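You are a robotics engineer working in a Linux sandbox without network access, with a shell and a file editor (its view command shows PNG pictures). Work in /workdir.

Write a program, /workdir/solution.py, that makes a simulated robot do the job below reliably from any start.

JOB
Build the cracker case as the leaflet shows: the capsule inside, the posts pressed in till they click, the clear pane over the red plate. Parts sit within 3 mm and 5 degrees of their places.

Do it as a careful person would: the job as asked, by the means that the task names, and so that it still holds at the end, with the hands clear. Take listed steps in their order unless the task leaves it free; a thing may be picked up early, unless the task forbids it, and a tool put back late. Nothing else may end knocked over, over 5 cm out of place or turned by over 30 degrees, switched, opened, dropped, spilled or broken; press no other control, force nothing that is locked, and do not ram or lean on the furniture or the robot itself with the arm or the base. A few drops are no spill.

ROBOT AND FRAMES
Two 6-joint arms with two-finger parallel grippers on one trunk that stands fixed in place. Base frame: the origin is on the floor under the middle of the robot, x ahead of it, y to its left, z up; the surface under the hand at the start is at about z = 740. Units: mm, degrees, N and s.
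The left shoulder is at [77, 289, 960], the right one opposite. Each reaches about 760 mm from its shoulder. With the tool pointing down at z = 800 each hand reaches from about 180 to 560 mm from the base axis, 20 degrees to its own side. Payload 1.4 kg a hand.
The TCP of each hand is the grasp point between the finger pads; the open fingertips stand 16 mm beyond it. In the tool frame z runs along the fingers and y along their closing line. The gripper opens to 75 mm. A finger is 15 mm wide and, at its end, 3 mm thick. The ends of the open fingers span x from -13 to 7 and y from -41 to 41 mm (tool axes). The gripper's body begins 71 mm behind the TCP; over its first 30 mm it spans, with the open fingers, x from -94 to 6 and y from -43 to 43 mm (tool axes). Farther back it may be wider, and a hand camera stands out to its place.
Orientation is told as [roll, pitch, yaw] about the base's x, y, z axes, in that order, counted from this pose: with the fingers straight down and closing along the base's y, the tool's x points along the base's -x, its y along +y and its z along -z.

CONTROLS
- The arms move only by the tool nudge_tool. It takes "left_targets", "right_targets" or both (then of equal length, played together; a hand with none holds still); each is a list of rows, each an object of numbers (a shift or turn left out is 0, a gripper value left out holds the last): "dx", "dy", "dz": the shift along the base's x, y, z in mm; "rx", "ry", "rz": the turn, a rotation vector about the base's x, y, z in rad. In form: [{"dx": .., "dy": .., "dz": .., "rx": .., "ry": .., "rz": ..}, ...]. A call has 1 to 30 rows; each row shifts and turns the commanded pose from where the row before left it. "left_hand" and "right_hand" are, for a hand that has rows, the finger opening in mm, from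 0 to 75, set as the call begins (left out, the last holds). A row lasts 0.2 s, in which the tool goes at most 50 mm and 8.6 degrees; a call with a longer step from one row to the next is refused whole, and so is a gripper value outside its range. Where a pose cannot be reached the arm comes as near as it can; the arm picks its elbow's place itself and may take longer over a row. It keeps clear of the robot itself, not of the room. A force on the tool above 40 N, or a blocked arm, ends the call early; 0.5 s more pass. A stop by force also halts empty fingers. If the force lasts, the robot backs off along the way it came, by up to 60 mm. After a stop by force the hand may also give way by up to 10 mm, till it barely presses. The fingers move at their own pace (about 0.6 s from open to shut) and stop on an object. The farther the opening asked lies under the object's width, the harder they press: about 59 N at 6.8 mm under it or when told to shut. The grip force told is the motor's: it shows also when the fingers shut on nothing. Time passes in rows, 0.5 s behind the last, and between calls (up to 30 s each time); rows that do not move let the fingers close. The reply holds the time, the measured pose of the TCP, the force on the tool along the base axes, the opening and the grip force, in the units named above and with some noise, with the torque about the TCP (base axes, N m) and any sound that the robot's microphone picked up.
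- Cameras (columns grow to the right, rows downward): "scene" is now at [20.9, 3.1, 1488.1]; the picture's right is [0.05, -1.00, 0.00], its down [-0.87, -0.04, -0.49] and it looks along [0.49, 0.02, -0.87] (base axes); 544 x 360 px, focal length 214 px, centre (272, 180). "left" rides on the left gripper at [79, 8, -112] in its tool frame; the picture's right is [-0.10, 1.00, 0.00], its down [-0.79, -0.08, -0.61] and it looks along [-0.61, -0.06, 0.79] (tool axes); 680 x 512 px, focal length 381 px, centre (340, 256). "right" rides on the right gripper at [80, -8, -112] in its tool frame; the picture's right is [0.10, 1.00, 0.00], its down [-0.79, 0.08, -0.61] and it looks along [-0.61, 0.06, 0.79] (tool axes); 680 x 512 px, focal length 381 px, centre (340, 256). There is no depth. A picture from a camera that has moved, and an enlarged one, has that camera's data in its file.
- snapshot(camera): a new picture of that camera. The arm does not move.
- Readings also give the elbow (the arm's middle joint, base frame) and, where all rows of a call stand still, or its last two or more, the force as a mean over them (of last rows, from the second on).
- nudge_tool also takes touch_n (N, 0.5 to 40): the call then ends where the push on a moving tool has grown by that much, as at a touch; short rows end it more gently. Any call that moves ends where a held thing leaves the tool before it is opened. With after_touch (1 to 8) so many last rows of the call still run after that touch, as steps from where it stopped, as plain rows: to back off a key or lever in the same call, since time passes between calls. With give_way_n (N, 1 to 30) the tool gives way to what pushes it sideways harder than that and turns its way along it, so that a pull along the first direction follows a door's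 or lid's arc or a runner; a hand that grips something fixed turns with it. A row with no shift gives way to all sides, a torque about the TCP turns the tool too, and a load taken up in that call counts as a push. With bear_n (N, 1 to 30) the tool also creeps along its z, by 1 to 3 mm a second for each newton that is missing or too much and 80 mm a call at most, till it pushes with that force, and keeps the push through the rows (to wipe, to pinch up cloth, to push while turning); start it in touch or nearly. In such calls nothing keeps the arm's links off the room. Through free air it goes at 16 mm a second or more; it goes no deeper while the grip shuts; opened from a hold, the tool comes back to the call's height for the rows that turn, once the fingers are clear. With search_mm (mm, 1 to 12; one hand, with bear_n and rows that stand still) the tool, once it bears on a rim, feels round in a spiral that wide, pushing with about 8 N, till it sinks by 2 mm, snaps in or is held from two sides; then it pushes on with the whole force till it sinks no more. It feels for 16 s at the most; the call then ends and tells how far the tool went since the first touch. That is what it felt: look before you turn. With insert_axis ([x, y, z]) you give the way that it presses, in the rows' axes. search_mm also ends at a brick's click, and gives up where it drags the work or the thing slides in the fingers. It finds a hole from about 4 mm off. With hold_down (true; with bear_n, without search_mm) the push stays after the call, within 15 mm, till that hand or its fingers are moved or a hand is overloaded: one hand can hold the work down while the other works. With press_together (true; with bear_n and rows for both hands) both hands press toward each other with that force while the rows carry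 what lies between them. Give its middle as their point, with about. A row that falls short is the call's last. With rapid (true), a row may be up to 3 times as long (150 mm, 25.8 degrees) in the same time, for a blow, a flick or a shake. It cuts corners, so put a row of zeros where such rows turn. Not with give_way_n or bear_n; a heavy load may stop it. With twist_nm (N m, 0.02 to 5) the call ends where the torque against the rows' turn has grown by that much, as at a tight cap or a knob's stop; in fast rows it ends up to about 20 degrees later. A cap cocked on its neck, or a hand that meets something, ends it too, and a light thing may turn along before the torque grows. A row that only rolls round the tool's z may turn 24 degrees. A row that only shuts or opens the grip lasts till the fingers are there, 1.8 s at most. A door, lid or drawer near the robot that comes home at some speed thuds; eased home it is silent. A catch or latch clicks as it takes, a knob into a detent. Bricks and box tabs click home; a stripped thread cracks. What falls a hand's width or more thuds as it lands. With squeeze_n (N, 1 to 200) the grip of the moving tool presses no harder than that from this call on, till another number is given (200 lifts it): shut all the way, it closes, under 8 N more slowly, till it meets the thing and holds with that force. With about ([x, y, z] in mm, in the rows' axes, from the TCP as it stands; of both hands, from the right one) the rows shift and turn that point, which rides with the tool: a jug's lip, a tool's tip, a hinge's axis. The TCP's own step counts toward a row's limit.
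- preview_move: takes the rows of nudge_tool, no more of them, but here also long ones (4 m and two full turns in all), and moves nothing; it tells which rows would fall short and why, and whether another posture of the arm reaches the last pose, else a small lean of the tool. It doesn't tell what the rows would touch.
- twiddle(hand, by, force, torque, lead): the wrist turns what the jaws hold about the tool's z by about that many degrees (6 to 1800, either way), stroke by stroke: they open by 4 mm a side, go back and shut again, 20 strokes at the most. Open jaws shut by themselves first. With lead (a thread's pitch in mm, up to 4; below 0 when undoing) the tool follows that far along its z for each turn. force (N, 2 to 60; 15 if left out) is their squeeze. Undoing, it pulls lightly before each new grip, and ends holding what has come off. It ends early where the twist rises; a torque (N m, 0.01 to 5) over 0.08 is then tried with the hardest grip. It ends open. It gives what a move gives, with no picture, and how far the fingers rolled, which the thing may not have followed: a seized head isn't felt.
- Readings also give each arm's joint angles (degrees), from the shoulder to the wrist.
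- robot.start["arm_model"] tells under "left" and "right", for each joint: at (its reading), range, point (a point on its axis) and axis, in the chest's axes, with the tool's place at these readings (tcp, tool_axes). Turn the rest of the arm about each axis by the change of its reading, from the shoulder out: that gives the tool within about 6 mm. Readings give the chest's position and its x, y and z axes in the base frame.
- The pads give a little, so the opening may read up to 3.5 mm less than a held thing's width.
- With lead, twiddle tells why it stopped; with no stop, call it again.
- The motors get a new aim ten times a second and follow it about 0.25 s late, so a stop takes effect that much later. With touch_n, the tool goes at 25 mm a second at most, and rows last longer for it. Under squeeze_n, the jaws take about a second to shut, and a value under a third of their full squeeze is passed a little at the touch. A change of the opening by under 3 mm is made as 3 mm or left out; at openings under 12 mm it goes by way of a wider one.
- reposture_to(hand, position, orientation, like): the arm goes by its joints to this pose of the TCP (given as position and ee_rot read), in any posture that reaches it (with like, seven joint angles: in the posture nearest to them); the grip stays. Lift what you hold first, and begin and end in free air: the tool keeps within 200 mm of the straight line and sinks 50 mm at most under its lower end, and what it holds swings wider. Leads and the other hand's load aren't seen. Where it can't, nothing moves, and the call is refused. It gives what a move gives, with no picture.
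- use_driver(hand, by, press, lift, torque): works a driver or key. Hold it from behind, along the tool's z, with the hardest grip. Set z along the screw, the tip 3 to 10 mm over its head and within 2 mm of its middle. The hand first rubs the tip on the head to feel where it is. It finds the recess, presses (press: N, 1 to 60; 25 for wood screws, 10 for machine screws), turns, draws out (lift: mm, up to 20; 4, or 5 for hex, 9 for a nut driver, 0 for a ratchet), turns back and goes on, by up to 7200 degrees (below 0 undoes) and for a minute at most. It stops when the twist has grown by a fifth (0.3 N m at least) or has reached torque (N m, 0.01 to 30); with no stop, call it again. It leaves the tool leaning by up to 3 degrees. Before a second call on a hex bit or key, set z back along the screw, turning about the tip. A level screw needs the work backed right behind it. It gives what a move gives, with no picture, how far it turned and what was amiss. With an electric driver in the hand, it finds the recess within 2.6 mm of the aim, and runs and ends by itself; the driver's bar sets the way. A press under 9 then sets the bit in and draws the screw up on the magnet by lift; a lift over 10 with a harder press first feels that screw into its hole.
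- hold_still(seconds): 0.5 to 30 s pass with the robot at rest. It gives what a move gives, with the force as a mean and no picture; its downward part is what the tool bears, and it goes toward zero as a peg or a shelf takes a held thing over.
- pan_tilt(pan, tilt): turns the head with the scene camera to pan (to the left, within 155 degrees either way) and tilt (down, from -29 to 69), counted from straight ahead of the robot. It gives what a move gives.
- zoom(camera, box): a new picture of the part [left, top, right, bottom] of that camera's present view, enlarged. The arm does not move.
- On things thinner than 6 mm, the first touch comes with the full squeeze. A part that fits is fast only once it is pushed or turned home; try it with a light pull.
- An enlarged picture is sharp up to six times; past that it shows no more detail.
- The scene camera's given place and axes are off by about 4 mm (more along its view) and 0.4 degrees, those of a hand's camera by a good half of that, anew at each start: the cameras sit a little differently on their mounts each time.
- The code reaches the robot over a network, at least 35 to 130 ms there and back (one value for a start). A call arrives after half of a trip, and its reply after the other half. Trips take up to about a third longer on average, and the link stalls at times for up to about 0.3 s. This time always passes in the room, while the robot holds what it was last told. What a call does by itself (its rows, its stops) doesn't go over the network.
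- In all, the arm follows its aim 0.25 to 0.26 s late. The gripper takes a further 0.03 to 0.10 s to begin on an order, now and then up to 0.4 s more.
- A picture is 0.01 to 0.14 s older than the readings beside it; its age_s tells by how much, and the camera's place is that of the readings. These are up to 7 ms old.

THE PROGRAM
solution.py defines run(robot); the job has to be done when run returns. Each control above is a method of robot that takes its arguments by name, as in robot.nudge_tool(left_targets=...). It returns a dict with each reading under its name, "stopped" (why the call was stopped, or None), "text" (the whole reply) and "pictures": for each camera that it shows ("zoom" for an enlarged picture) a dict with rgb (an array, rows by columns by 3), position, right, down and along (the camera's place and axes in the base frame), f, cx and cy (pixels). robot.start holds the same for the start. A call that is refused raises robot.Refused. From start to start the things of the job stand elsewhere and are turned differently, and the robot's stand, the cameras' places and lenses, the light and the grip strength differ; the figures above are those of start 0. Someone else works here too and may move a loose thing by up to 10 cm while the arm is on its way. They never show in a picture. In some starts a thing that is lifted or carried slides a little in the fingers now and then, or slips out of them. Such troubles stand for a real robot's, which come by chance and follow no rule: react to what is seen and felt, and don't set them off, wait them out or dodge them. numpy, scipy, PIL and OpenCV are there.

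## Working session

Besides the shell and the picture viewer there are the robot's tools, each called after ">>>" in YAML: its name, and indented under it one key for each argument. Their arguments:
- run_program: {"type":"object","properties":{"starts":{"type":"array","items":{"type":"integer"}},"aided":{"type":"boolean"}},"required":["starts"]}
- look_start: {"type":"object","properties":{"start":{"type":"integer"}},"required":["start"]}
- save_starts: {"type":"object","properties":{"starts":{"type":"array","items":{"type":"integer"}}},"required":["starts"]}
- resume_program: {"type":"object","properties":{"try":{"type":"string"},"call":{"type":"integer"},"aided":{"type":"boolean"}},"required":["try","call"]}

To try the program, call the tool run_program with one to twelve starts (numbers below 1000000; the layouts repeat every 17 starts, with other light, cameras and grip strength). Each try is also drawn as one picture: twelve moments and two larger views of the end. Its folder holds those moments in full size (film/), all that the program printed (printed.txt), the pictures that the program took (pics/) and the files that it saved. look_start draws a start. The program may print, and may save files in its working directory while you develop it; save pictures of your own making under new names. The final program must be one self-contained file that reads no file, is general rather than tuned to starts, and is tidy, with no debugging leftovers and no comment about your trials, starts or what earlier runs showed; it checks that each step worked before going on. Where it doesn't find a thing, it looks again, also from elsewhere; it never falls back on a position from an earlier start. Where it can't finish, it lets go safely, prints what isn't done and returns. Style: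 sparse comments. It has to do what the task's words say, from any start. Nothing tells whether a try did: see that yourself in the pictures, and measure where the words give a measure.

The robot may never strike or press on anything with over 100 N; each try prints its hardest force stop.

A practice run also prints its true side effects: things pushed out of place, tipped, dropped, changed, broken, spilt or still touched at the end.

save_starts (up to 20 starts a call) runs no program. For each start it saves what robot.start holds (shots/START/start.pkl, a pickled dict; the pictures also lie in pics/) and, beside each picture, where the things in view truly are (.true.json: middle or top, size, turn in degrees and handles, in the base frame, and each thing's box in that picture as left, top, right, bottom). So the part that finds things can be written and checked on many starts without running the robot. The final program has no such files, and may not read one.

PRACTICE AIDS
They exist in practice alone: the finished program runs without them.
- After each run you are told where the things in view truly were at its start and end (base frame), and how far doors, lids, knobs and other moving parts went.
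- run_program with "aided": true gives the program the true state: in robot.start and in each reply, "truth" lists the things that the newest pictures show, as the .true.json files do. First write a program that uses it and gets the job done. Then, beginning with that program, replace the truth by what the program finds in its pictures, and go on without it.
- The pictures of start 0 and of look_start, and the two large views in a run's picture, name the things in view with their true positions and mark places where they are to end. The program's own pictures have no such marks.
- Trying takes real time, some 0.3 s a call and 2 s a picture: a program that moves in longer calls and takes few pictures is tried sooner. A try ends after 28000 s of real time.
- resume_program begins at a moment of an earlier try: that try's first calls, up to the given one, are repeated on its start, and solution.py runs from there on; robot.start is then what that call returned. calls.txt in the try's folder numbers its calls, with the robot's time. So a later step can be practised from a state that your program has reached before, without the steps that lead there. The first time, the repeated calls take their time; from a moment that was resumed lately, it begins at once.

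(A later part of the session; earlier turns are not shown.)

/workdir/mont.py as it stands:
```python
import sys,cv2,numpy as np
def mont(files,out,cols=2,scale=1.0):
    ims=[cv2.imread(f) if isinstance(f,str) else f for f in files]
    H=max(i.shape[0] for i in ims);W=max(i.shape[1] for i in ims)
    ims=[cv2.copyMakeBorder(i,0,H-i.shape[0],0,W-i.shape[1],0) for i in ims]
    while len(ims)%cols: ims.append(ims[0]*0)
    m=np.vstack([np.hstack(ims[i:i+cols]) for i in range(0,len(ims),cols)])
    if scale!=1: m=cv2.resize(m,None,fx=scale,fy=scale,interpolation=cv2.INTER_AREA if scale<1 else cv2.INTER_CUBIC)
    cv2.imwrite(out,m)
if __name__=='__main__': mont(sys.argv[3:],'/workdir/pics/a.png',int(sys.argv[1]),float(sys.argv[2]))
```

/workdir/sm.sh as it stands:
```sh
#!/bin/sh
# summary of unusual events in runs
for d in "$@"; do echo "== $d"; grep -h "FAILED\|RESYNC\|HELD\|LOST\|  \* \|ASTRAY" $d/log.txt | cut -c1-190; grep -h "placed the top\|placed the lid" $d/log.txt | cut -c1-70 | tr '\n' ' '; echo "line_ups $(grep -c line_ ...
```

>>> run_program:
  starts: [51,54,57,59,60,61,63,64,65,66,67,62]

```text
start 51: the program ran to its end; ended at 15 s after 14 calls; force stops 0; side effects: none; picture: runs/024_start51/film.png
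truly, at the start (base frame, mm): case plinth middle [524.0, -29.0, 755.0], turned 154.0 degrees; blue pane middle [576.0, -266.0, 814.0], turned -85.0 degrees; blue pane middle [441.0, -277.0, 814.0], turned -85.0 degrees; blue pane middle [531.0, -270.0, 814.0], turned -85.0 degrees; clear pane middle [486.0, -273.0, 814.0], turned -85.0 degrees; drying capsule middle [311.0, -65.0, 756.0], turned 99.0 degrees; top frame middle [399.0, 218.0, 750.0], turned 164.0 degrees; case lid middle [654.0, 306.0, 758.0], turned -67.0 degrees; slotted post middle [353.0, -143.0, 820.0], turned -98.0 degrees; slotted post middle [346.0, -195.0, 820.0], turned -98.0 degrees; slotted post middle [339.0, -246.0, 820.0], turned -98.0 degrees; slotted post middle [331.0, -298.0, 820.0], turned -98.0 degrees; white cracker box left lid wing middle [335.0, -517.0, 741.0], turned to 0.0 degrees (shut 90.0, open 0.0); white cracker box left back ear middle [325.0, -621.0, 741.0], turned to 0.0 degrees (shut 90.0, open 0.0); white cracker box lid middle [445.0, -520.0, 741.0], turned to 0.0 degrees (shut 90.0, open 0.0); white cracker box lid flap middle [445.0, -424.0, 741.0], turned to 0.0 degrees (shut 90.0, open 0.0)
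truly, at the end (base frame, mm): case plinth middle [524.0, -29.0, 755.0], turned 154.0 degrees; blue pane middle [576.0, -266.0, 814.0], turned -85.0 degrees; blue pane middle [441.0, -277.0, 814.0], turned -85.0 degrees; blue pane middle [531.0, -270.0, 814.0], turned -85.0 degrees; clear pane middle [486.0, -273.0, 814.0], turned -85.0 degrees; drying capsule middle [311.0, -65.0, 756.0], turned 99.0 degrees; top frame middle [399.0, 218.0, 750.0], turned 164.0 degrees; case lid middle [654.0, 306.0, 758.0], turned -67.0 degrees; slotted post middle [353.0, -143.0, 820.0], turned -98.0 degrees; slotted post middle [346.0, -195.0, 820.0], turned -98.0 degrees; slotted post middle [339.0, -246.0, 820.0], turned -98.0 degrees; slotted post middle [331.0, -298.0, 820.0], turned -98.0 degrees; white cracker box left lid wing middle [335.0, -517.0, 741.0], turned to 0.0 degrees (shut 90.0, open 0.0); white cracker box left back ear middle [325.0, -621.0, 741.0], turned to 0.0 degrees (shut 90.0, open 0.0); white cracker box lid flap middle [445.0, -424.0, 741.0], turned to 0.0 degrees (shut 90.0, open 0.0); white cracker box lid middle [445.0, -520.0, 741.0], turned to 0.0 degrees (shut 90.0, open 0.0)
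truly, parts that move: white cracker box left lid wing turns from 90 (shut) to 0 (open) degrees: 0 at the start, 0 to 0 on the way, 0 at the end; white cracker box left back ear turns from 90 (shut) to 0 (open) degrees: 0 at the start, 0 to 0 on the way, 0 at the end; white cracker box lid turns from 90 (shut) to 0 (open) degrees: 0 at the start, 0 to 0 on the way, 0 at the end; white cracker box lid flap turns from 90 (shut) to 0 (open) degrees: 0 at the start, 0 to 0 on the way, 0 at the end
not done: the capsule is not found stage 0

start 54: the program ran to its end; ended at 593 s after 365 calls; force stops 0; side effects: none; picture: runs/024_start54/film.png
truly, at the start (base frame, mm): case plinth middle [534.0, -98.0, 755.0], turned 1.0 degrees; blue pane middle [620.0, -331.0, 814.0], turned -113.0 degrees; blue pane middle [495.0, -279.0, 814.0], turned -113.0 degrees; blue pane middle [578.0, -313.0, 814.0], turned -113.0 degrees; clear pane middle [537.0, -296.0, 814.0], turned -113.0 degrees; drying capsule middle [346.0, -70.0, 756.0], turned 81.0 degrees; top frame middle [367.0, 135.0, 750.0], turned 174.0 degrees; case lid middle [653.0, 238.0, 758.0], turned 48.0 degrees; slotted post middle [321.0, -158.0, 820.0], turned -76.0 degrees; slotted post middle [334.0, -209.0, 820.0], turned -76.0 degrees; slotted post middle [346.0, -259.0, 820.0], turned -76.0 degrees; slotted post middle [359.0, -310.0, 820.0], turned -76.0 degrees; white cracker box left lid wing middle [335.0, -567.0, 741.0], turned to 0.0 degrees (shut 90.0, open 0.0); white cracker box left back ear middle [325.0, -671.0, 741.0], turned to 0.0 degrees (shut 90.0, open 0.0); white cracker box lid flap middle [445.0, -474.0, 741.0], turned to 0.0 degrees (shut 90.0,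 open 0.0); white cracker box lid middle [445.0, -570.0, 741.0], turned to 0.0 degrees (shut 90.0, open 0.0)
truly, at the end (base frame, mm): case plinth middle [456.0, -71.0, 755.0], turned -8.0 degrees; blue pane middle [386.0, -62.0, 828.0], turned -98.0 degrees; top frame middle [456.0, -70.0, 892.0], turned 172.0 degrees; case lid middle [456.0, -70.0, 914.0], turned -8.0 degrees; slotted post middle [377.0, -131.0, 822.0], turned 173.0 degrees; slotted post middle [396.0, 8.0, 822.0], turned 83.0 degrees; white cracker box left lid wing middle [335.0, -567.0, 741.0], turned to 0.0 degrees (shut 90.0, open 0.0); white cracker box lid flap middle [445.0, -474.0, 741.0], turned to 0.0 degrees (shut 90.0, open 0.0); white cracker box left back ear middle [325.0, -671.0, 741.0], turned to 0.0 degrees (shut 90.0, open 0.0); post holder middle [340.0, -233.0, 751.0], turned -76.0 degrees; white cracker box lid middle [445.0, -570.0, 741.0], turned to 0.0 degrees (shut 90.0, open 0.0); white cracker box back wall middle [445.0, -671.0, 741.0], turned to -0.0 degrees (shut 90.0, open 0.0); pane holder middle [516.0, -288.0, 757.0], turned -131.0 degrees; white cracker box left side middle [324.0, -777.0, 741.0], turned to 0.0 degrees (shut 90.0, open 0.0)
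truly, parts that move: white cracker box left lid wing turns from 90 (shut) to 0 (open) degrees: 0 at the start, 0 to 0 on the way, 0 at the end; white cracker box left back ear turns from 90 (shut) to 0 (open) degrees: 0 at the start, 0 to 0 on the way, 0 at the end; white cracker box lid flap turns from 90 (shut) to 0 (open) degrees: 0 at the start, 0 to 0 on the way, 0 at the end; white cracker box lid turns from 90 (shut) to 0 (open) degrees: 0 at the start, 0 to 0 on the way, 0 at the end; white cracker box right lid wing turns from 90 (shut) to 0 (open) degrees: 0 at the start, 0 to 0 on the way, 0 at the end; white cracker box back wall turns from 90 (shut) to 0 (open) degrees: -0 at the start, -0 to -0 on the way, -0 at the end; white cracker box left side turns from 90 (shut) to 0 (open) degrees: 0 at the start, 0 to 0 on the way, 0 at the end

start 57: the program ran to its end; ended at 687 s after 411 calls; force stops 0; side effects: none; picture: runs/024_start57/film.png
truly, at the start (base frame, mm): case plinth middle [435.0, 135.0, 755.0], turned 177.0 degrees; blue pane middle [580.0, -180.0, 814.0], turned -101.0 degrees; blue pane middle [448.0, -154.0, 814.0], turned -101.0 degrees; blue pane middle [536.0, -171.0, 814.0], turned -101.0 degrees; clear pane middle [492.0, -163.0, 814.0], turned -101.0 degrees; drying capsule middle [553.0, -37.0, 756.0], turned -91.0 degrees; top frame middle [382.0, 351.0, 750.0], turned -97.0 degrees; case lid middle [560.0, 411.0, 758.0], turned 174.0 degrees; slotted post middle [325.0, -7.0, 820.0], turned -82.0 degrees; slotted post middle [332.0, -58.0, 820.0], turned -82.0 degrees; slotted post middle [339.0, -110.0, 820.0], turned -82.0 degrees; slotted post middle [346.0, -161.0, 820.0], turned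 -82.0 degrees; white cracker box left lid wing middle [335.0, -417.0, 741.0], turned to 0.0 degrees (shut 90.0, open 0.0); white cracker box left back ear middle [325.0, -521.0, 741.0], turned to 0.0 degrees (shut 90.0, open 0.0); white cracker box lid middle [445.0, -420.0, 741.0], turned to 0.0 degrees (shut 90.0, open 0.0); white cracker box back wall middle [445.0, -521.0, 741.0], turned to -0.0 degrees (shut 90.0, open 0.0)
truly, at the end (base frame, mm): case plinth middle [347.0, 139.0, 755.0], turned -165.0 degrees; blue pane middle [280.0, 119.0, 828.0], turned -75.0 degrees; blue pane middle [415.0, 156.0, 828.0], turned -75.0 degrees; top frame middle [346.0, 139.0, 892.0], turned -75.0 degrees; case lid middle [347.0, 140.0, 914.0], turned 105.0 degrees; slotted post middle [261.0, 187.0, 822.0], turned 16.0 degrees; slotted post middle [396.0, 224.0, 822.0], turned 16.0 degrees; slotted post middle [298.0, 52.0, 822.0], turned -164.0 degrees; white cracker box left back ear middle [325.0, -521.0, 741.0], turned to 0.0 degrees (shut 90.0, open 0.0); white cracker box left lid wing middle [335.0, -417.0, 741.0], turned to 0.0 degrees (shut 90.0, open 0.0); white cracker box left side middle [324.0, -627.0, 741.0], turned to 0.0 degrees (shut 90.0, open 0.0); white cracker box lid middle [445.0, -420.0, 741.0], turned to 0.0 degrees (shut 90.0, open 0.0); white cracker box back wall middle [445.0, -521.0, 741.0], turned to -0.0 degrees (shut 90.0, open 0.0); white cracker box lid flap middle [445.0, -324.0, 741.0], turned to 0.0 degrees (shut 90.0, open 0.0); white cracker box left front ear middle [324.0, -734.0, 741.0], turned to -0.0 degrees (shut 90.0, open 0.0); white cracker box middle [445.0, -627.0, 741.0], turned 0.0 degrees
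truly, parts that move: white cracker box left lid wing turns from 90 (shut) to 0 (open) degrees: 0 at the start, 0 to 0 on the way, 0 at the end; white cracker box left back ear turns from 90 (shut) to 0 (open) degrees: 0 at the start, 0 to 0 on the way, 0 at the end; white cracker box lid turns from 90 (shut) to 0 (open) degrees: 0 at the start, 0 to 0 on the way, 0 at the end; white cracker box back wall turns from 90 (shut) to 0 (open) degrees: -0 at the start, -0 to -0 on the way, -0 at the end; white cracker box left side turns from 90 (shut) to 0 (open) degrees: 0 at the start, 0 to 0 on the way, 0 at the end; white cracker box lid flap turns from 90 (shut) to 0 (open) degrees: 0 at the start, 0 to 0 on the way, 0 at the end; white cracker box right lid wing turns from 90 (shut) to 0 (open) degrees: 0 at the start, 0 to 0 on the way, 0 at the end; white cracker box left front ear turns from 90 (shut) to 0 (open) degrees: -0 at the start, -0 to -0 on the way, -0 at the end

start 59: the program ran to its end; ended at 559 s after 331 calls; force stops 0; side effects: none; picture: runs/024_start59/film.png
truly, at the start (base frame, mm): case plinth middle [457.0, -28.0, 755.0], turned 176.0 degrees; blue pane middle [624.0, -268.0, 814.0], turned -85.0 degrees; blue pane middle [489.0, -279.0, 814.0], turned -85.0 degrees; blue pane middle [579.0, -271.0, 814.0], turned -85.0 degrees; clear pane middle [534.0, -275.0, 814.0], turned -85.0 degrees; drying capsule middle [633.0, -53.0, 756.0], turned 40.0 degrees; top frame middle [387.0, 202.0, 750.0], turned -89.0 degrees; case lid middle [578.0, 255.0, 758.0], turned 90.0 degrees; slotted post middle [391.0, -252.0, 820.0], turned -106.0 degrees; slotted post middle [377.0, -302.0, 820.0], turned -106.0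 degrees; slotted post middle [363.0, -352.0, 820.0], turned -106.0 degrees; slotted post middle [349.0, -402.0, 820.0], turned -106.0 degrees; white cracker box left lid wing middle [335.0, -567.0, 741.0], turned to 0.0 degrees (shut 90.0, open 0.0); white cracker box left back ear middle [325.0, -671.0, 741.0], turned to 0.0 degrees (shut 90.0, open 0.0); post holder middle [370.0, -327.0, 751.0], turned -106.0 degrees; white cracker box lid flap middle [445.0, -474.0, 741.0], turned to 0.0 degrees (shut 90.0, open 0.0)
truly, at the end (base frame, mm): case plinth middle [331.0, -74.0, 755.0], turned 175.0 degrees; blue pane middle [400.0, -81.0, 828.0], turned -95.0 degrees; blue pane middle [262.0, -69.0, 828.0], turned -95.0 degrees; blue pane middle [325.0, -144.0, 828.0], turned 175.0 degrees; clear pane middle [337.0, -5.0, 828.0], turned 175.0 degrees; drying capsule middle [331.0, -75.0, 780.0], turned 11.0 degrees; top frame middle [332.0, -76.0, 892.0], turned -95.0 degrees; case lid middle [331.0, -76.0, 914.0], turned -5.0 degrees; slotted post middle [395.0, -150.0, 822.0], turned 176.0 degrees; slotted post middle [267.0, 1.0, 822.0], turned -94.0 degrees; slotted post middle [406.0, -11.0, 822.0], turned -94.0 degrees; slotted post middle [255.0, -139.0, 822.0], turned -4.0 degrees; white cracker box left lid wing middle [335.0, -567.0, 741.0], turned to 0.0 degrees (shut 90.0, open 0.0); post holder middle [369.0, -327.0, 751.0], turned -106.0 degrees; white cracker box left back ear middle [325.0, -671.0, 741.0], turned to 0.0 degrees (shut 90.0, open 0.0); white cracker box lid flap middle [445.0, -474.0, 741.0], turned to 0.0 degrees (shut 90.0, open 0.0)
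truly, parts that move: white cracker box left lid wing turns from 90 (shut) to 0 (open) degrees: 0 at the start, 0 to 0 on the way, 0 at the end; white cracker box left back ear turns from 90 (shut) to 0 (open) degrees: 0 at the start, 0 to 0 on the way, 0 at the end; white cracker box lid flap turns from 90 (shut) to 0 (open) degrees: 0 at the start, 0 to 0 on the way, 0 at the end; white cracker box lid turns from 90 (shut) to 0 (open) degrees: 0 at the start, 0 to 0 on the way, 0 at the end; white cracker box right lid wing turns from 90 (shut) to 0 (open) degrees: 0 at the start, 0 to 0 on the way, 0 at the end

start 60: the program ran to its end; ended at 617 s after 359 calls; force stops 0; side effects: none; picture: runs/024_start60/film.png
truly, at the start (base frame, mm): case plinth middle [512.0, -98.0, 755.0], turned -79.0 degrees; blue pane middle [556.0, -398.0, 814.0], turned -111.0 degrees; blue pane middle [430.0, -350.0, 814.0], turned -111.0 degrees; blue pane middle [514.0, -382.0, 814.0], turned -111.0 degrees; clear pane middle [472.0, -366.0, 814.0], turned -111.0 degrees; drying capsule middle [576.0, 52.0, 756.0], turned -23.0 degrees; top frame middle [374.0, 124.0, 750.0], turned -83.0 degrees; case lid middle [654.0, 167.0, 758.0], turned -96.0 degrees; slotted post middle [321.0, -218.0, 820.0], turned -89.0 degrees; slotted post middle [322.0, -270.0, 820.0], turned -89.0 degrees; slotted post middle [324.0, -322.0, 820.0], turned -89.0 degrees; slotted post middle [325.0, -374.0, 820.0], turned -89.0 degrees; white cracker box left lid wing middle [335.0, -617.0, 741.0], turned to 0.0 degrees (shut 90.0, open 0.0); post holder middle [323.0, -296.0, 751.0], turned -89.0 degrees; white cracker box lid flap middle [445.0, -524.0, 741.0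], turned to 0.0 degrees (shut 90.0, open 0.0); white cracker box left back ear middle [325.0, -721.0, 741.0], turned to 0.0 degrees (shut 90.0, open 0.0)
truly, at the end (base frame, mm): case plinth middle [349.0, -93.0, 755.0], turned -98.0 degrees; clear pane middle [280.0, -84.0, 828.0], turned -98.0 degrees; drying capsule middle [350.0, -93.0, 780.0], turned -60.0 degrees; top frame middle [349.0, -93.0, 892.0], turned -98.0 degrees; case lid middle [350.0, -94.0, 914.0], turned -98.0 degrees; slotted post middle [270.0, -153.0, 822.0], turned 173.0 degrees; slotted post middle [290.0, -14.0, 822.0], turned -98.0 degrees; slotted post middle [428.0, -33.0, 822.0], turned -99.0 degrees; slotted post middle [409.0, -172.0, 822.0], turned -8.0 degrees; post holder middle [322.0, -296.0, 751.0], turned -89.0 degrees; white cracker box left lid wing middle [335.0, -617.0, 741.0], turned to 0.0 degrees (shut 90.0, open 0.0); white cracker box lid flap middle [445.0, -524.0, 741.0], turned to 0.0 degrees (shut 90.0, open 0.0); pane holder middle [465.0, -365.0, 757.0], turned -111.0 degrees; white cracker box left back ear middle [325.0, -721.0, 741.0], turned to 0.0 degrees (shut 90.0, open 0.0); white cracker box lid middle [445.0, -620.0, 741.0], turned to 0.0 degrees (shut 90.0, open 0.0); white cracker box back wall middle [445.0, -721.0, 741.0], turned to -0.0 degrees (shut 90.0, open 0.0)
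truly, parts that move: white cracker box left lid wing turns from 90 (shut) to 0 (open) degrees: 0 at the start, 0 to 0 on the way, 0 at the end; white cracker box lid flap turns from 90 (shut) to 0 (open) degrees: 0 at the start, 0 to 0 on the way, 0 at the end; white cracker box left back ear turns from 90 (shut) to 0 (open) degrees: 0 at the start, 0 to 0 on the way, 0 at the end; white cracker box lid turns from 90 (shut) to 0 (open) degrees: 0 at the start, 0 to 0 on the way, 0 at the end; white cracker box right lid wing turns from 90 (shut) to 0 (open) degrees: 0 at the start, 0 to 0 on the way, 0 at the end; white cracker box back wall turns from 90 (shut) to 0 (open) degrees: -0 at the start, -0 to -0 on the way, -0 at the end

start 61: the program ran to its end; ended at 600 s after 363 calls; force stops 0; side effects: none; picture: runs/024_start61/film.png
truly, at the start (base frame, mm): case plinth middle [548.0, -128.0, 755.0], turned -6.0 degrees; blue pane middle [622.0, -342.0, 814.0], turned -64.0 degrees; blue pane middle [501.0, -402.0, 814.0], turned -64.0 degrees; blue pane middle [582.0, -362.0, 814.0], turned -64.0 degrees; clear pane middle [542.0, -382.0, 814.0], turned -64.0 degrees; drying capsule middle [378.0, -81.0, 756.0], turned -67.0 degrees; top frame middle [435.0, 172.0, 750.0], turned -168.0 degrees; case lid middle [630.0, 95.0, 758.0], turned 156.0 degrees; slotted post middle [373.0, -261.0, 820.0], turned -88.0 degrees; slotted post middle [375.0, -313.0, 820.0], turned -88.0 degrees; slotted post middle [377.0, -365.0, 820.0], turned -88.0 degrees; slotted post middle [379.0, -417.0, 820.0], turned -88.0 degrees; post holder middle [376.0, -339.0, 751.0], turned -88.0 degrees; pane holder middle [562.0, -372.0, 757.0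], turned -64.0 degrees; white cracker box lid flap middle [495.0, -524.0, 741.0], turned to 0.0 degrees (shut 90.0, open 0.0); white cracker box left lid wing middle [385.0, -617.0, 741.0], turned to 0.0 degrees (shut 90.0, open 0.0)
truly, at the end (base frame, mm): case plinth middle [402.0, -101.0, 755.0], turned -7.0 degrees; blue pane middle [472.0, -108.0, 828.0], turned 83.0 degrees; blue pane middle [333.0, -93.0, 828.0], turned 83.0 degrees; clear pane middle [394.0, -169.0, 828.0], turned -7.0 degrees; drying capsule middle [402.0, -100.0, 780.0], turned -107.0 degrees; top frame middle [402.0, -100.0, 892.0], turned 173.0 degrees; case lid middle [403.0, -99.0, 914.0], turned 83.0 degrees; slotted post middle [341.0, -22.0, 822.0], turned -96.0 degrees; slotted post middle [464.0, -178.0, 822.0], turned -6.0 degrees; slotted post middle [325.0, -162.0, 822.0], turned -6.0 degrees; post holder middle [375.0, -339.0, 751.0], turned -87.0 degrees; white cracker box left lid wing middle [385.0, -617.0, 741.0], turned to 0.0 degrees (shut 90.0, open 0.0); white cracker box lid flap middle [495.0, -524.0, 741.0], turned to 0.0 degrees (shut 90.0, open 0.0); white cracker box left back ear middle [375.0, -721.0, 741.0], turned to 0.0 degrees (shut 90.0, open 0.0); pane holder middle [523.0, -388.0, 757.0], turned -50.0 degrees; white cracker box lid middle [495.0, -620.0, 741.0], turned to 0.0 degrees (shut 90.0, open 0.0)
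truly, parts that move: white cracker box lid flap turns from 90 (shut) to 0 (open) degrees: 0 at the start, 0 to 0 on the way, 0 at the end; white cracker box left lid wing turns from 90 (shut) to 0 (open) degrees: 0 at the start, 0 to 0 on the way, 0 at the end; white cracker box lid turns from 90 (shut) to 0 (open) degrees: 0 at the start, 0 to 0 on the way, 0 at the end; white cracker box left back ear turns from 90 (shut) to 0 (open) degrees: 0 at the start, 0 to 0 on the way, 0 at the end; white cracker box right lid wing turns from 90 (shut) to 0 (open) degrees: 0 at the start, 0 to 0 on the way, 0 at the end

start 63: the program ran to its end; ended at 542 s after 329 calls; force stops 0; side effects: none; picture: runs/024_start63/film.png
truly, at the start (base frame, mm): case plinth middle [544.0, -53.0, 755.0], turned 83.0 degrees; blue pane middle [592.0, -329.0, 814.0], turned -90.0 degrees; blue pane middle [457.0, -328.0, 814.0], turned -90.0 degrees; blue pane middle [547.0, -329.0, 814.0], turned -90.0 degrees; clear pane middle [502.0, -329.0, 814.0], turned -90.0 degrees; drying capsule middle [365.0, -122.0, 756.0], turned 170.0 degrees; top frame middle [432.0, 231.0, 750.0], turned -179.0 degrees; slotted post middle [353.0, -206.0, 820.0], turned -79.0 degrees; slotted post middle [363.0, -257.0, 820.0], turned -79.0 degrees; slotted post middle [373.0, -308.0, 820.0], turned -79.0 degrees; slotted post middle [382.0, -359.0, 820.0], turned -79.0 degrees; white cracker box left lid wing middle [385.0, -567.0, 741.0], turned to 0.0 degrees (shut 90.0, open 0.0); white cracker box left back ear middle [375.0, -671.0, 741.0], turned to 0.0 degrees (shut 90.0, open 0.0); post holder middle [368.0, -282.0, 751.0], turned -79.0 degrees; white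 cracker box lid flap middle [495.0, -474.0, 741.0], turned to 0.0 degrees (shut 90.0, open 0.0); white cracker box lid middle [495.0, -570.0, 741.0], turned to 0.0 degrees (shut 90.0, open 0.0)
truly, at the end (base frame, mm): case plinth middle [403.0, -69.0, 755.0], turned 83.0 degrees; blue pane middle [333.0, -61.0, 828.0], turned 83.0 degrees; top frame middle [403.0, -68.0, 892.0], turned 173.0 degrees; case lid middle [403.0, -68.0, 914.0], turned -96.0 degrees; slotted post middle [325.0, -130.0, 822.0], turned 174.0 degrees; slotted post middle [341.0, 9.0, 822.0], turned -96.0 degrees; white cracker box left lid wing middle [385.0, -567.0, 741.0], turned to 0.0 degrees (shut 90.0, open 0.0); post holder middle [367.0, -283.0, 751.0], turned -79.0 degrees; white cracker box left back ear middle [375.0, -671.0, 741.0], turned to 0.0 degrees (shut 90.0, open 0.0); white cracker box lid flap middle [495.0, -474.0, 741.0], turned to 0.0 degrees (shut 90.0, open 0.0); white cracker box lid middle [495.0, -570.0, 741.0], turned to 0.0 degrees (shut 90.0, open 0.0); pane holder middle [513.0, -328.0, 757.0], turned -72.0 degrees
truly, parts that move: white cracker box left lid wing turns from 90 (shut) to 0 (open) degrees: 0 at the start, 0 to 0 on the way, 0 at the end; white cracker box left back ear turns from 90 (shut) to 0 (open) degrees: 0 at the start, 0 to 0 on the way, 0 at the end; white cracker box lid flap turns from 90 (shut) to 0 (open) degrees: 0 at the start, 0 to 0 on the way, 0 at the end; white cracker box lid turns from 90 (shut) to 0 (open) degrees: 0 at the start, 0 to 0 on the way, 0 at the end; white cracker box right lid wing turns from 90 (shut) to 0 (open) degrees: 0 at the start, 0 to 0 on the way, 0 at the end

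start 64: the program ran to its end; ended at 548 s after 334 calls; force stops 0; side effects: none; picture: runs/024_start64/film.png
truly, at the start (base frame, mm): case plinth middle [449.0, 88.0, 755.0], turned -85.0 degrees; blue pane middle [625.0, -153.0, 814.0], turned -99.0 degrees; blue pane middle [492.0, -130.0, 814.0], turned -99.0 degrees; blue pane middle [581.0, -145.0, 814.0], turned -99.0 degrees; clear pane middle [536.0, -138.0, 814.0], turned -99.0 degrees; drying capsule middle [592.0, 151.0, 756.0], turned 26.0 degrees; top frame middle [376.0, 294.0, 750.0], turned -87.0 degrees; case lid middle [571.0, 278.0, 758.0], turned 2.0 degrees; slotted post middle [384.0, -58.0, 820.0], turned -81.0 degrees; slotted post middle [392.0, -110.0, 820.0], turned -81.0 degrees; slotted post middle [401.0, -161.0, 820.0], turned -81.0 degrees; slotted post middle [409.0, -212.0, 820.0], turned -81.0 degrees; white cracker box left lid wing middle [335.0, -417.0, 741.0], turned to 0.0 degrees (shut 90.0, open 0.0); white cracker box left back ear middle [325.0, -521.0, 741.0], turned to 0.0 degrees (shut 90.0, open 0.0); white cracker box lid middle [445.0, -420.0, 741.0], turned to 0.0 degrees (shut 90.0, open 0.0); white cracker box back wall middle [445.0, -521.0, 741.0], turned to -0.0 degrees (shut 90.0, open 0.0)
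truly, at the end (base frame, mm): case plinth middle [335.0, 75.0, 755.0], turned -85.0 degrees; blue pane middle [405.0, 82.0, 828.0], turned -85.0 degrees; clear pane middle [266.0, 70.0, 828.0], turned -85.0 degrees; drying capsule middle [336.0, 76.0, 780.0], turned -39.0 degrees; top frame middle [336.0, 75.0, 892.0], turned -85.0 degrees; case lid middle [336.0, 76.0, 914.0], turned 5.0 degrees; slotted post middle [399.0, 152.0, 822.0], turned 6.0 degrees; slotted post middle [260.0, 139.0, 822.0], turned -85.0 degrees; slotted post middle [272.0, -1.0, 822.0], turned 5.0 degrees; white cracker box left back ear middle [325.0, -521.0, 741.0], turned to 0.0 degrees (shut 90.0, open 0.0); white cracker box left lid wing middle [335.0, -417.0, 741.0], turned to 0.0 degrees (shut 90.0, open 0.0); white cracker box left side middle [325.0, -627.0, 741.0], turned to 0.0 degrees (shut 90.0, open 0.0); white cracker box back wall middle [445.0, -521.0, 741.0], turned to -0.0 degrees (shut 90.0, open 0.0); white cracker box lid middle [445.0, -420.0, 741.0], turned to 0.0 degrees (shut 90.0, open 0.0); white cracker box lid flap middle [445.0, -324.0, 741.0], turned to 0.0 degrees (shut 90.0, open 0.0); white cracker box middle [445.0, -627.0, 741.0], turned 0.0 degrees
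truly, parts that move: white cracker box left lid wing turns from 90 (shut) to 0 (open) degrees: 0 at the start, 0 to 0 on the way, 0 at the end; white cracker box left back ear turns from 90 (shut) to 0 (open) degrees: 0 at the start, 0 to 0 on the way, 0 at the end; white cracker box lid turns from 90 (shut) to 0 (open) degrees: 0 at the start, 0 to 0 on the way, 0 at the end; white cracker box back wall turns from 90 (shut) to 0 (open) degrees: -0 at the start, -0 to -0 on the way, -0 at the end; white cracker box left side turns from 90 (shut) to 0 (open) degrees: 0 at the start, 0 to 0 on the way, 0 at the end; white cracker box lid flap turns from 90 (shut) to 0 (open) degrees: 0 at the start, 0 to 0 on the way, 0 at the end; white cracker box right lid wing turns from 90 (shut) to 0 (open) degrees: 0 at the start, 0 to 0 on the way, 0 at the end

start 65: the program ran to its end; ended at 15 s after 14 calls; force stops 0; side effects: none; picture: runs/024_start65/film.png
truly, at the start (base frame, mm): case plinth middle [475.0, -39.0, 755.0], turned -89.0 degrees; blue pane middle [598.0, -260.0, 814.0], turned -81.0 degrees; blue pane middle [465.0, -280.0, 814.0], turned -81.0 degrees; blue pane middle [554.0, -267.0, 814.0], turned -81.0 degrees; clear pane middle [509.0, -273.0, 814.0], turned -81.0 degrees; drying capsule middle [320.0, -75.0, 756.0], turned 8.0 degrees; top frame middle [398.0, 204.0, 750.0], turned -82.0 degrees; case lid middle [617.0, 165.0, 758.0], turned -148.0 degrees; slotted post middle [363.0, -216.0, 820.0], turned -96.0 degrees; slotted post middle [358.0, -268.0, 820.0], turned -96.0 degrees; slotted post middle [352.0, -320.0, 820.0], turned -96.0 degrees; slotted post middle [347.0, -371.0, 820.0], turned -96.0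 degrees; white cracker box left lid wing middle [335.0, -567.0, 741.0], turned to 0.0 degrees (shut 90.0, open 0.0); white cracker box left back ear middle [325.0, -671.0, 741.0], turned to 0.0 degrees (shut 90.0, open 0.0); white cracker box lid flap middle [445.0, -474.0, 741.0], turned to 0.0 degrees (shut 90.0, open 0.0); post holder middle [355.0, -294.0, 751.0], turned -96.0 degrees
truly, at the end (base frame, mm): case plinth middle [475.0, -39.0, 755.0], turned -89.0 degrees; blue pane middle [598.0, -260.0, 814.0], turned -81.0 degrees; blue pane middle [465.0, -280.0, 814.0], turned -81.0 degrees; blue pane middle [554.0, -267.0, 814.0], turned -81.0 degrees; clear pane middle [509.0, -273.0, 814.0], turned -81.0 degrees; drying capsule middle [320.0, -75.0, 756.0], turned 8.0 degrees; top frame middle [398.0, 204.0, 750.0], turned -82.0 degrees; case lid middle [617.0, 165.0, 758.0], turned -148.0 degrees; slotted post middle [363.0, -216.0, 820.0], turned -96.0 degrees; slotted post middle [358.0, -268.0, 820.0], turned -96.0 degrees; slotted post middle [352.0, -320.0, 820.0], turned -96.0 degrees; slotted post middle [347.0, -371.0, 820.0], turned -96.0 degrees; white cracker box left lid wing middle [335.0, -567.0, 741.0], turned to 0.0 degrees (shut 90.0, open 0.0); post holder middle [355.0, -294.0, 751.0], turned -96.0 degrees; white cracker box lid flap middle [445.0, -474.0, 741.0], turned to 0.0 degrees (shut 90.0, open 0.0); white cracker box left back ear middle [325.0, -671.0, 741.0], turned to 0.0 degrees (shut 90.0, open 0.0)
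truly, parts that move: white cracker box left lid wing turns from 90 (shut) to 0 (open) degrees: 0 at the start, 0 to 0 on the way, 0 at the end; white cracker box left back ear turns from 90 (shut) to 0 (open) degrees: 0 at the start, 0 to 0 on the way, 0 at the end; white cracker box lid flap turns from 90 (shut) to 0 (open) degrees: 0 at the start, 0 to 0 on the way, 0 at the end
not done: the capsule is not found stage 0

start 66: the simulator could not run this start; take another

start 67: the program ran to its end; ended at 526 s after 306 calls; force stops 0; side effects: none; picture: runs/024_start67/film.png
truly, at the start (base frame, mm): case plinth middle [452.0, 83.0, 755.0], turned 103.0 degrees; blue pane middle [534.0, -123.0, 814.0], turned -86.0 degrees; blue pane middle [400.0, -134.0, 814.0], turned -86.0 degrees; blue pane middle [490.0, -127.0, 814.0], turned -86.0 degrees; clear pane middle [445.0, -130.0, 814.0], turned -86.0 degrees; drying capsule middle [280.0, 135.0, 756.0], turned -162.0 degrees; top frame middle [321.0, 319.0, 750.0], turned -97.0 degrees; case lid middle [504.0, 379.0, 758.0], turned -175.0 degrees; slotted post middle [295.0, -86.0, 820.0], turned -104.0 degrees; slotted post middle [282.0, -136.0, 820.0], turned -104.0 degrees; slotted post middle [270.0, -187.0, 820.0], turned -104.0 degrees; slotted post middle [257.0, -237.0, 820.0], turned -104.0 degrees; white cracker box left lid wing middle [285.0, -417.0, 741.0], turned to 0.0 degrees (shut 90.0, open 0.0); white cracker box left back ear middle [275.0, -521.0, 741.0], turned to 0.0 degrees (shut 90.0, open 0.0); white cracker box lid middle [395.0, -420.0, 741.0], turned to 0.0 degrees (shut 90.0, open 0.0); white cracker box back wall middle [395.0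, -521.0, 741.0], turned to -0.0 degrees (shut 90.0, open 0.0)
truly, at the end (base frame, mm): case plinth middle [300.0, 58.0, 755.0], turned 85.0 degrees; blue pane middle [230.0, 64.0, 828.0], turned -95.0 degrees; drying capsule middle [300.0, 59.0, 780.0], turned 153.0 degrees; top frame middle [300.0, 59.0, 892.0], turned -94.0 degrees; case lid middle [301.0, 59.0, 914.0], turned 86.0 degrees; slotted post middle [224.0, -6.0, 822.0], turned -95.0 degrees; slotted post middle [235.0, 134.0, 822.0], turned -94.0 degrees; white cracker box left back ear middle [275.0, -521.0, 741.0], turned to 0.0 degrees (shut 90.0, open 0.0); white cracker box left lid wing middle [285.0, -417.0, 741.0], turned to 0.0 degrees (shut 90.0, open 0.0); white cracker box left side middle [274.0, -627.0, 741.0], turned to 0.0 degrees (shut 90.0, open 0.0); white cracker box lid middle [395.0, -420.0, 741.0], turned to 0.0 degrees (shut 90.0, open 0.0); white cracker box back wall middle [395.0, -521.0, 741.0], turned to -0.0 degrees (shut 90.0, open 0.0); white cracker box lid flap middle [395.0, -324.0, 741.0], turned to 0.0 degrees (shut 90.0, open 0.0); white cracker box middle [395.0, -627.0, 741.0], turned 0.0 degrees; white cracker box left front ear middle [274.0, -734.0, 741.0], turned to -0.0 degrees (shut 90.0, open 0.0); post holder middle [276.0, -161.0, 751.0], turned -104.0 degrees
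truly, parts that move: white cracker box left lid wing turns from 90 (shut) to 0 (open) degrees: 0 at the start, 0 to 0 on the way, 0 at the end; white cracker box left back ear turns from 90 (shut) to 0 (open) degrees: 0 at the start, 0 to 0 on the way, 0 at the end; white cracker box lid turns from 90 (shut) to 0 (open) degrees: 0 at the start, 0 to 0 on the way, 0 at the end; white cracker box back wall turns from 90 (shut) to 0 (open) degrees: -0 at the start, -0 to -0 on the way, -0 at the end; white cracker box left side turns from 90 (shut) to 0 (open) degrees: 0 at the start, 0 to 0 on the way, 0 at the end; white cracker box lid flap turns from 90 (shut) to 0 (open) degrees: 0 at the start, 0 to 0 on the way, 0 at the end; white cracker box left front ear turns from 90 (shut) to 0 (open) degrees: -0 at the start, -0 to -0 on the way, -0 at the end

start 62: the program ran to its end; ended at 654 s after 365 calls; force stops 0; side effects: none; picture: runs/024_start62/film.png
truly, at the start (base frame, mm): case plinth middle [351.0, 48.0, 755.0], turned -166.0 degrees; blue pane middle [543.0, -225.0, 814.0], turned -104.0 degrees; blue pane middle [411.0, -193.0, 814.0], turned -104.0 degrees; blue pane middle [499.0, -214.0, 814.0], turned -104.0 degrees; clear pane middle [455.0, -204.0, 814.0], turned -104.0 degrees; drying capsule middle [550.0, -36.0, 756.0], turned -137.0 degrees; top frame middle [388.0, 282.0, 750.0], turned -93.0 degrees; case lid middle [581.0, 298.0, 758.0], turned -74.0 degrees; slotted post middle [299.0, -116.0, 820.0], turned -89.0 degrees; slotted post middle [300.0, -168.0, 820.0], turned -89.0 degrees; slotted post middle [301.0, -220.0, 820.0], turned -89.0 degrees; slotted post middle [302.0, -272.0, 820.0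], turned -89.0 degrees; post holder middle [300.0, -194.0, 751.0], turned -89.0 degrees; pane holder middle [477.0, -209.0, 757.0], turned -104.0 degrees; white cracker box lid flap middle [395.0, -424.0, 741.0], turned to 0.0 degrees (shut 90.0, open 0.0); white cracker box lid middle [395.0, -520.0, 741.0], turned to 0.0 degrees (shut 90.0, open 0.0)
truly, at the end (base frame, mm): case plinth middle [280.0, 21.0, 755.0], turned -175.0 degrees; blue pane middle [210.0, 15.0, 828.0], turned -85.0 degrees; top frame middle [280.0, 20.0, 892.0], turned -175.0 degrees; case lid middle [279.0, 20.0, 914.0], turned -85.0 degrees; slotted post middle [343.0, 97.0, 822.0], turned 6.0 degrees; slotted post middle [217.0, -56.0, 822.0], turned -175.0 degrees; slotted post middle [204.0, 84.0, 822.0], turned -84.0 degrees; white cracker box left lid wing middle [285.0, -517.0, 741.0], turned to 0.0 degrees (shut 90.0, open 0.0); white cracker box left back ear middle [275.0, -621.0, 741.0], turned to 0.0 degrees (shut 90.0, open 0.0); white cracker box lid flap middle [395.0, -424.0, 741.0], turned to 0.0 degrees (shut 90.0, open 0.0); white cracker box lid middle [395.0, -520.0, 741.0], turned to 0.0 degrees (shut 90.0, open 0.0); white cracker box back wall middle [395.0, -621.0, 741.0], turned to -0.0 degrees (shut 90.0, open 0.0); post holder middle [300.0, -194.0, 751.0], turned -89.0 degrees; white cracker box left side middle [274.0, -727.0, 741.0], turned to 0.0 degrees (shut 90.0, open 0.0); white cracker box right lid wing middle [505.0, -517.0, 741.0], turned to 0.0 degrees (shut 90.0, open 0.0); white cracker box middle [395.0, -727.0, 741.0], turned 0.0 degrees
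truly, parts that move: white cracker box lid flap turns from 90 (shut) to 0 (open) degrees: 0 at the start, 0 to 0 on the way, 0 at the end; white cracker box lid turns from 90 (shut) to 0 (open) degrees: 0 at the start, 0 to 0 on the way, 0 at the end; white cracker box left lid wing turns from 90 (shut) to 0 (open) degrees: 0 at the start, 0 to 0 on the way, 0 at the end; white cracker box left side turns from 90 (shut) to 0 (open) degrees: 0 at the start, 0 to 0 on the way, 0 at the end; white cracker box left back ear turns from 90 (shut) to 0 (open) degrees: 0 at the start, 0 to 0 on the way, 0 at the end; white cracker box right lid wing turns from 90 (shut) to 0 (open) degrees: 0 at the start, 0 to 0 on the way, 0 at the end; white cracker box back wall turns from 90 (shut) to 0 (open) degrees: -0 at the start, -0 to -0 on the way, -0 at the end
```

```bash
cd /workdir; ./sm.sh runs/024_start5[479] runs/024_start6[0-47]; grep locate runs/024_start51/log.txt runs/024_start65/log.txt | cut -c1-150 | grep caps; grep -h "locate the caps" runs/024*/log.txt | cut -c1-50; python3 mont.py 2 1.2 runs/024_start51/fits/002_0.jpg runs/024_start65/fits/002_0.jpg
```

```text
== runs/024_start54
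[37] FAILED place_plinth the fingers did not close on the plinth
[334] placed the top frame [ 1.2  0.2 -0.5 -0.2  0.3  0.7] [363] placed the lid [ 0.5 -0.2  0.8 -0.   0.   0.5] line_ups 26 entered 7 ends 20 press 4
== runs/024_start57
[271] FAILED set_pane the clear pane does not find its slot
[309] FAILED set_pane the clear pane does not find its slot
[385] placed the top frame [-0.5 -0.3 -0.2  0.1  0.1 -0. ] [409] placed the lid [-0.1 -1.2  0.8  0.   0.1 -0.1] line_ups 26 entered 7 ends 30 press 4
== runs/024_start59
[11] RESYNC right [-0.   1.5 -1.8  0.2 -0.1  0.1] [0. 0. 0. 0. 0. 0.]
[276] FAILED set_cover the plinth is not seen where it was
[305] placed the top frame [-0.5  0.2  0.1  0.1 -0.  -0. ] [329] placed the lid [-0.4  0.8  0.8  0.2 -0.1  0.1] line_ups 21 entered 7 ends 20 press 4
== runs/024_start60
[195] FAILED set_pane a blue pane does not find its slot
[326] placed the top frame [-0.6  0.5  0.1 -0.2  0.1 -0. ] [357] placed the lid [ 0.  -0.1  1.2 -0.  -0.1  0.1] line_ups 24 entered 7 ends 24 press 4
== runs/024_start61
[301] RESYNC left [ 0.2  0.9 -0.7 -0.4 -0.3 -0.4] [-0.1 -1.1  0.  -0.6 -0.3 -0. ]
[309] FAILED set_cover the hand does not get to the lid
[319] RESYNC left [-0.1  1.1 -0.7 -0.1  0.4  0.3] [-0.1 -0.9 -0.2 -0.3 -0.3 -0. ]
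[324] FAILED set_cover the hand does not get to the lid
[299] placed the top frame [-0.1 -1.2 -0.6 -0.3  0.2  0.9] [361] placed the lid [-1.1  0.  -0.1  0.  -0.   0. ] line_ups 21 entered 7 ends 20 press 4
== runs/024_start62
[274] FAILED set_pane the clear pane does not go down
[340] placed the top frame [ 0.4  0.3 -0.3 -0.2 -0.1  0.1] [363] placed the lid [-0.2 -0.4  0.7 -0.   0.2 -0.1] line_ups 28 entered 10 ends 25 press 4
== runs/024_start63
[300] placed the top frame [ 0.4 -0.5 -0.  -0.  -0.   0.3] [327] placed the lid [ 1.1  1.   0.9  0.  -0.   0.3] line_ups 25 entered 7 ends 20 press 4
== runs/024_start64
[11] RESYNC left [-0.1  1.8 -2.2  0.4  0.3  0.1] [0. 0. 0. 0. 0. 0.]
[199] FAILED set_pane a blue pane is out of reach
[309] placed the top frame [-0.4  0.1  0.1 -0.2 -0.1 -0.1] [332] placed the lid [ 0.6  0.7  1.  -0.   0.1  0.1] line_ups 24 entered 8 ends 21 press 4
== runs/024_start67
[275] placed the top frame [ 0.6  0.3  0.3 -0.   0.1  0.4] [304] placed the lid [-0.7  0.7  0.9  0.  -0.   0.5] line_ups 20 entered 7 ends 20 press 4
runs/024_start51/log.txt:[7] locate the capsule [8.6 2.2 8.6 2.2 8.6 2.2 8.6 2.2]
runs/024_start51/log.txt:[10] locate the capsule [8.9 2.2 8.9 2.2 8.9 2.2 8.9 2.2]
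runs/024_start51/log.txt:[13] locate the capsule [8.5 2.2 8.5 2.2 8.5 2.2 8.5 2.2]
runs/024_start65/log.txt:[7] locate the capsule [9.1 2.2 9.1 2.2 9.1 2.2 9.1 2.2]
runs/024_start65/log.txt:[10] locate the capsule [9.1 2.2 9.1 2.2 9.1 2.2 9.1 2.2]
runs/024_start65/log.txt:[13] locate the capsule [8.8 2.2 8.8 2.2 8.8 2.2 8.8 2.2]
[7] locate the capsule [8.6 2.2 8.6 2.2 8.6 2.2 8.
[10] locate the capsule [8.9 2.2 8.9 2.2 8.9 2.2 8
[13] locate the capsule [8.5 2.2 8.5 2.2 8.5 2.2 8
[7] locate the capsule [9.  4.4 9.  4.4 9.  4.4 9.
[7] locate the capsule [8.7 4.6 8.7 4.6 8.7 4.6 8.
[7] locate the capsule [8.7 6.2 8.7 6.2 8.7 6.2 8.
[7] locate the capsule [9.2 3.6 9.2 4.6 9.2 4.6 9.
[7] locate the capsule [9.3 4.4 9.3 4.4 9.3 4.4 9.
[7] locate the capsule [8.5 4.6 8.5 4.6 8.5 4.6 8.
[7] locate the capsule [9.6 3.5 9.6 3.4 9.6 2.2 9.
[7] locate the capsule [9.2 6.2 9.2 6.2 9.2 6.2 9.
[7] locate the capsule [9.1 2.2 9.1 2.2 9.1 2.2 9.
[10] locate the capsule [9.1 2.2 9.1 2.2 9.1 2.2 9
[13] locate the capsule [8.8 2.2 8.8 2.2 8.8 2.2 8
[7] locate the capsule [7.3 9.  7.3 9.3 7.3 9.3 7.
```

View /workdir/pics/a.png

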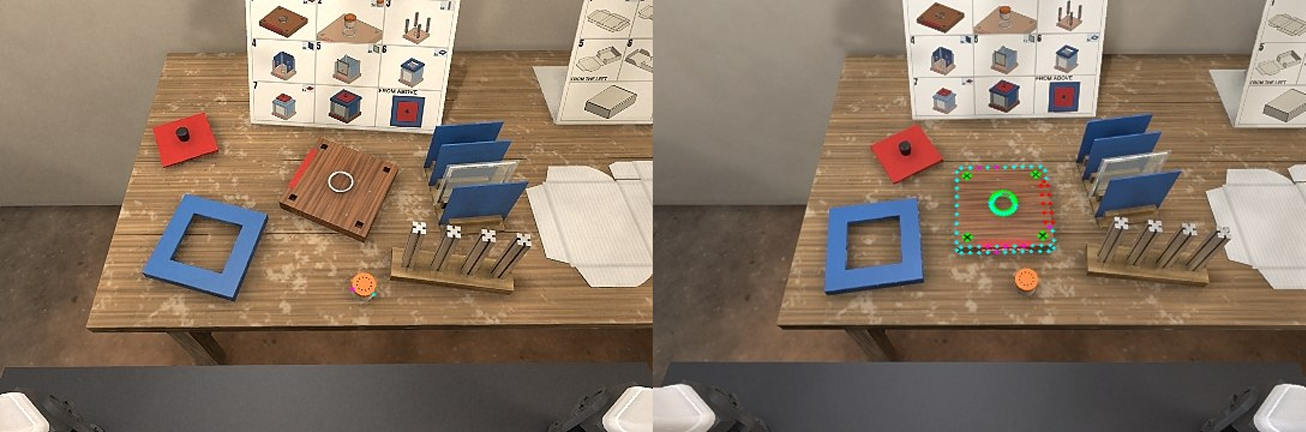

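```bash
cd /workdir; cat > lg.sh <<'E'
#!/bin/sh
awk -F'[][]' -v a=$2 -v b=$3 '$2>=a && $2<=b' runs/*$1/log.txt | grep -v "locate" | cut -c1-${4:-150}
E
chmod +x lg.sh; ./lg.sh 024_start54 26 37 | tail -9;  echo; ./lg.sh 024_start57 250 345 | grep -v "fit.*[0-9]s  $" | grep -v "fit "; echo; ./lg.sh 024_start60 172 222 | grep -v "fit "
```

```text
[30] fit 28 0.3s  plin:0.82/0.71 caps:0.92/0.89 <e capsule 1.0mm 1.9d> <ight hand 1.5mm 0.2d>
[30] placed the capsule [ 0.2 -0.2 -1.   0.7  1.8 -0. ]
[30] == checkpoint set_capsule sim 45 real 64
[30] plinth [534.7 -93.6 764.6] 1.429537245244119 -> [466.  -65.6 764.6] -7.570462754755881
[30] ring right 1.722974602459679 16.0
[32] fit 29 0.2s  plin:0.81/0.68 <ight hand 2.7mm 0.2d>
[36] at grasp [-2.9  0.1 -1.7 -0.2 -0.4 -0.1]
[37] width 39.4
[37] FAILED place_plinth the fingers did not close on the plinth

[250] ends [ 56.6   1.8  16.6 -70.8   0.7  28.3] [1.1 5.3 0.5] [-0.4 -4.5 -3.1]
[253] line_up [0.4 2.2 0.5] [ 0.6 -0.2  0.4] inhand [ -0.5   0.2 117.8] jaws [-0.6 -0.2  0. ]
[256] ends [ 64.1  -3.9  -5.9 -62.8  -3.3  10.8] [-0.6  7.5 -0.2] [ 0.4 -1.4 -2.4]
[260] line_up [-0.7  0.7  1.3] [ 0.3 -0.   0.3] inhand [  0.3   0.3 116.7] jaws [-0.6 -0.2  0. ]
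[263] ends [ 67.2   6.8 -14.1 -59.9   6.9   0.9] [ 1.7  6.7 -0.1] [ 0.8  1.6 -1.1]
[267] line_up [-0.   0.   0.3] [ 0.1 -0.   0.2] inhand [  1.    0.3 116.6] jaws [-0.6 -0.2  0. ]
[270] ends [ 67.2   7.7 -12.1 -59.9   8.2   2.8] [ 1.7  6.7 -0.3] [1.7 1.3 0.3]
[271] FAILED set_pane the clear pane does not find its slot
[285] watch 5.006488337892541 300.0 50.0 280.0 30.41927935051335
[288] ends [ 57.2   1.6  19.4 -70.1   0.3  32.8] [0.5 6.  0.6] [-0.7 -5.3 -2.8]
[291] line_up [-0.9  0.3 -0.3] [ 0.3 -0.1  0.1] inhand [  0.5   0.3 116.8] jaws [-0.6 -0.2  0. ]
[294] ends [ 63.6  -3.5  -9.3 -63.3  -2.3   7.3] [-0.5  7.4 -0.5] [ 0.8  0.5 -0.9]
[298] line_up [-1.1  0.4  0.9] [-0.  -0.3 -0.2] inhand [  1.7   0.3 116.6] jaws [-0.6 -0.2  0. ]
[301] ends [ 63.5  -3.8  -9.6 -63.4  -2.5   7.8] [-0.6  7.8 -0.5] [1.  0.5 0.1]
[305] line_up [-1.5  0.8 -2. ] [ 0.2  0.2 -0.1] inhand [  2.5   0.4 116.6] jaws [-0.6 -0.2  0. ]
[308] ends [ 67.7   7.7  -9.  -59.5   9.5   5.4] [ 1.3  6.5 -0.9] [ 0.8  1.  -0.9]
[309] FAILED set_pane the clear pane does not find its slot
[323] watch 5.729154377837187 300.0 50.0 280.0 27.618265952171697
[326] ends [ 57.1   1.3  20.2 -70.1  -0.5  34.7] [0.5 6.5 0.8] [-0.9 -7.3 -3. ]
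[329] line_up [-0.4 -1.2 -0.4] [-0.1  0.1  0.3] inhand [  1.5   0.3 116.7] jaws [-0.6 -0.2  0. ]
[332] ends [ 63.8  -3.1  -7.6 -63.1  -2.3   8.6] [-0.4  7.2 -0.3] [ 0.9 -1.6 -3.5]
[336] line_up [-0.7  0.4  0.3] [ 0.1 -0.   0.1] inhand [  2.7   0.3 116.6] jaws [-0.6 -0.2  0. ]
[339] ends [ 67.3   9.  -12.2 -60.    9.7   1.9] [ 1.8  6.3 -0.4] [-0.8  0.1 -1. ]
[343] line_up [-0.1 -0.1  1.4] [ 0.1 -0.1  0.2] inhand [  2.1   0.3 116.8] jaws [-0.6 -0.2  0. ]

[174] line_up [ 1.9  1.  -4.4] [ 0.4 -0.1 -0.1] inhand [  2.7   0.  135. ] jaws [0.8 0.3 0. ]
[177] line_up [-0.9 -0.4 -0.8] [0.  0.2 0.3] inhand [  2.9   0.  135.1] jaws [0.8 0.3 0. ]
[180] ends [ 72.   10.   -7.4 -55.2   9.4   6.7] [1.5 6.3 0.2] [ 0.5  1.1 -0.2]
[184] line_up [0.4 0.2 0.6] [-0.3 -0.1 -0.2] inhand [  3.1   0.1 135.4] jaws [0.8 0.3 0. ]
[187] ends [ 72.6   9.7  -7.6 -54.6   8.1   6.2] [1.6 6.2 0.6] [ 1.1  1.2 -0.3]
[191] line_up [ 0.3  0.7 -0.9] [ 0.3 -0.1 -0.1] inhand [  3.3   0.1 135.6] jaws [0.8 0.3 0. ]
[194] ends [ 71.3   9.7  -8.4 -55.8   8.4   6.2] [1.3 6.5 0.5] [1.  0.9 0.3]
[195] FAILED set_pane a blue pane does not find its slot
[209] watch 2.360915743475009 270.0 50.0 280.0 40.19407499405001
[212] ends [ 57.5   3.3  21.3 -69.7   2.6  35.3] [0.5 6.3 0.3] [-2.5 -2.9 -3.3]
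[215] line_up [ 0.3  0.5 -0.6] [ 0.1 -0.2  0.1] inhand [  3.2   0.1 135.5] jaws [0.8 0.3 0. ]
[218] ends [ 63.8  -0.6  -7.4 -63.1   0.7   9.3] [-0.5  7.5 -0.6] [ 0.2 -0.8 -1.4]
[221] ends [ 63.4  -1.5 -16.2 -64.1  -1.1  -5.9] [-0.6  4.6 -0.2] [ 0.2 -0.1  1.8]
```

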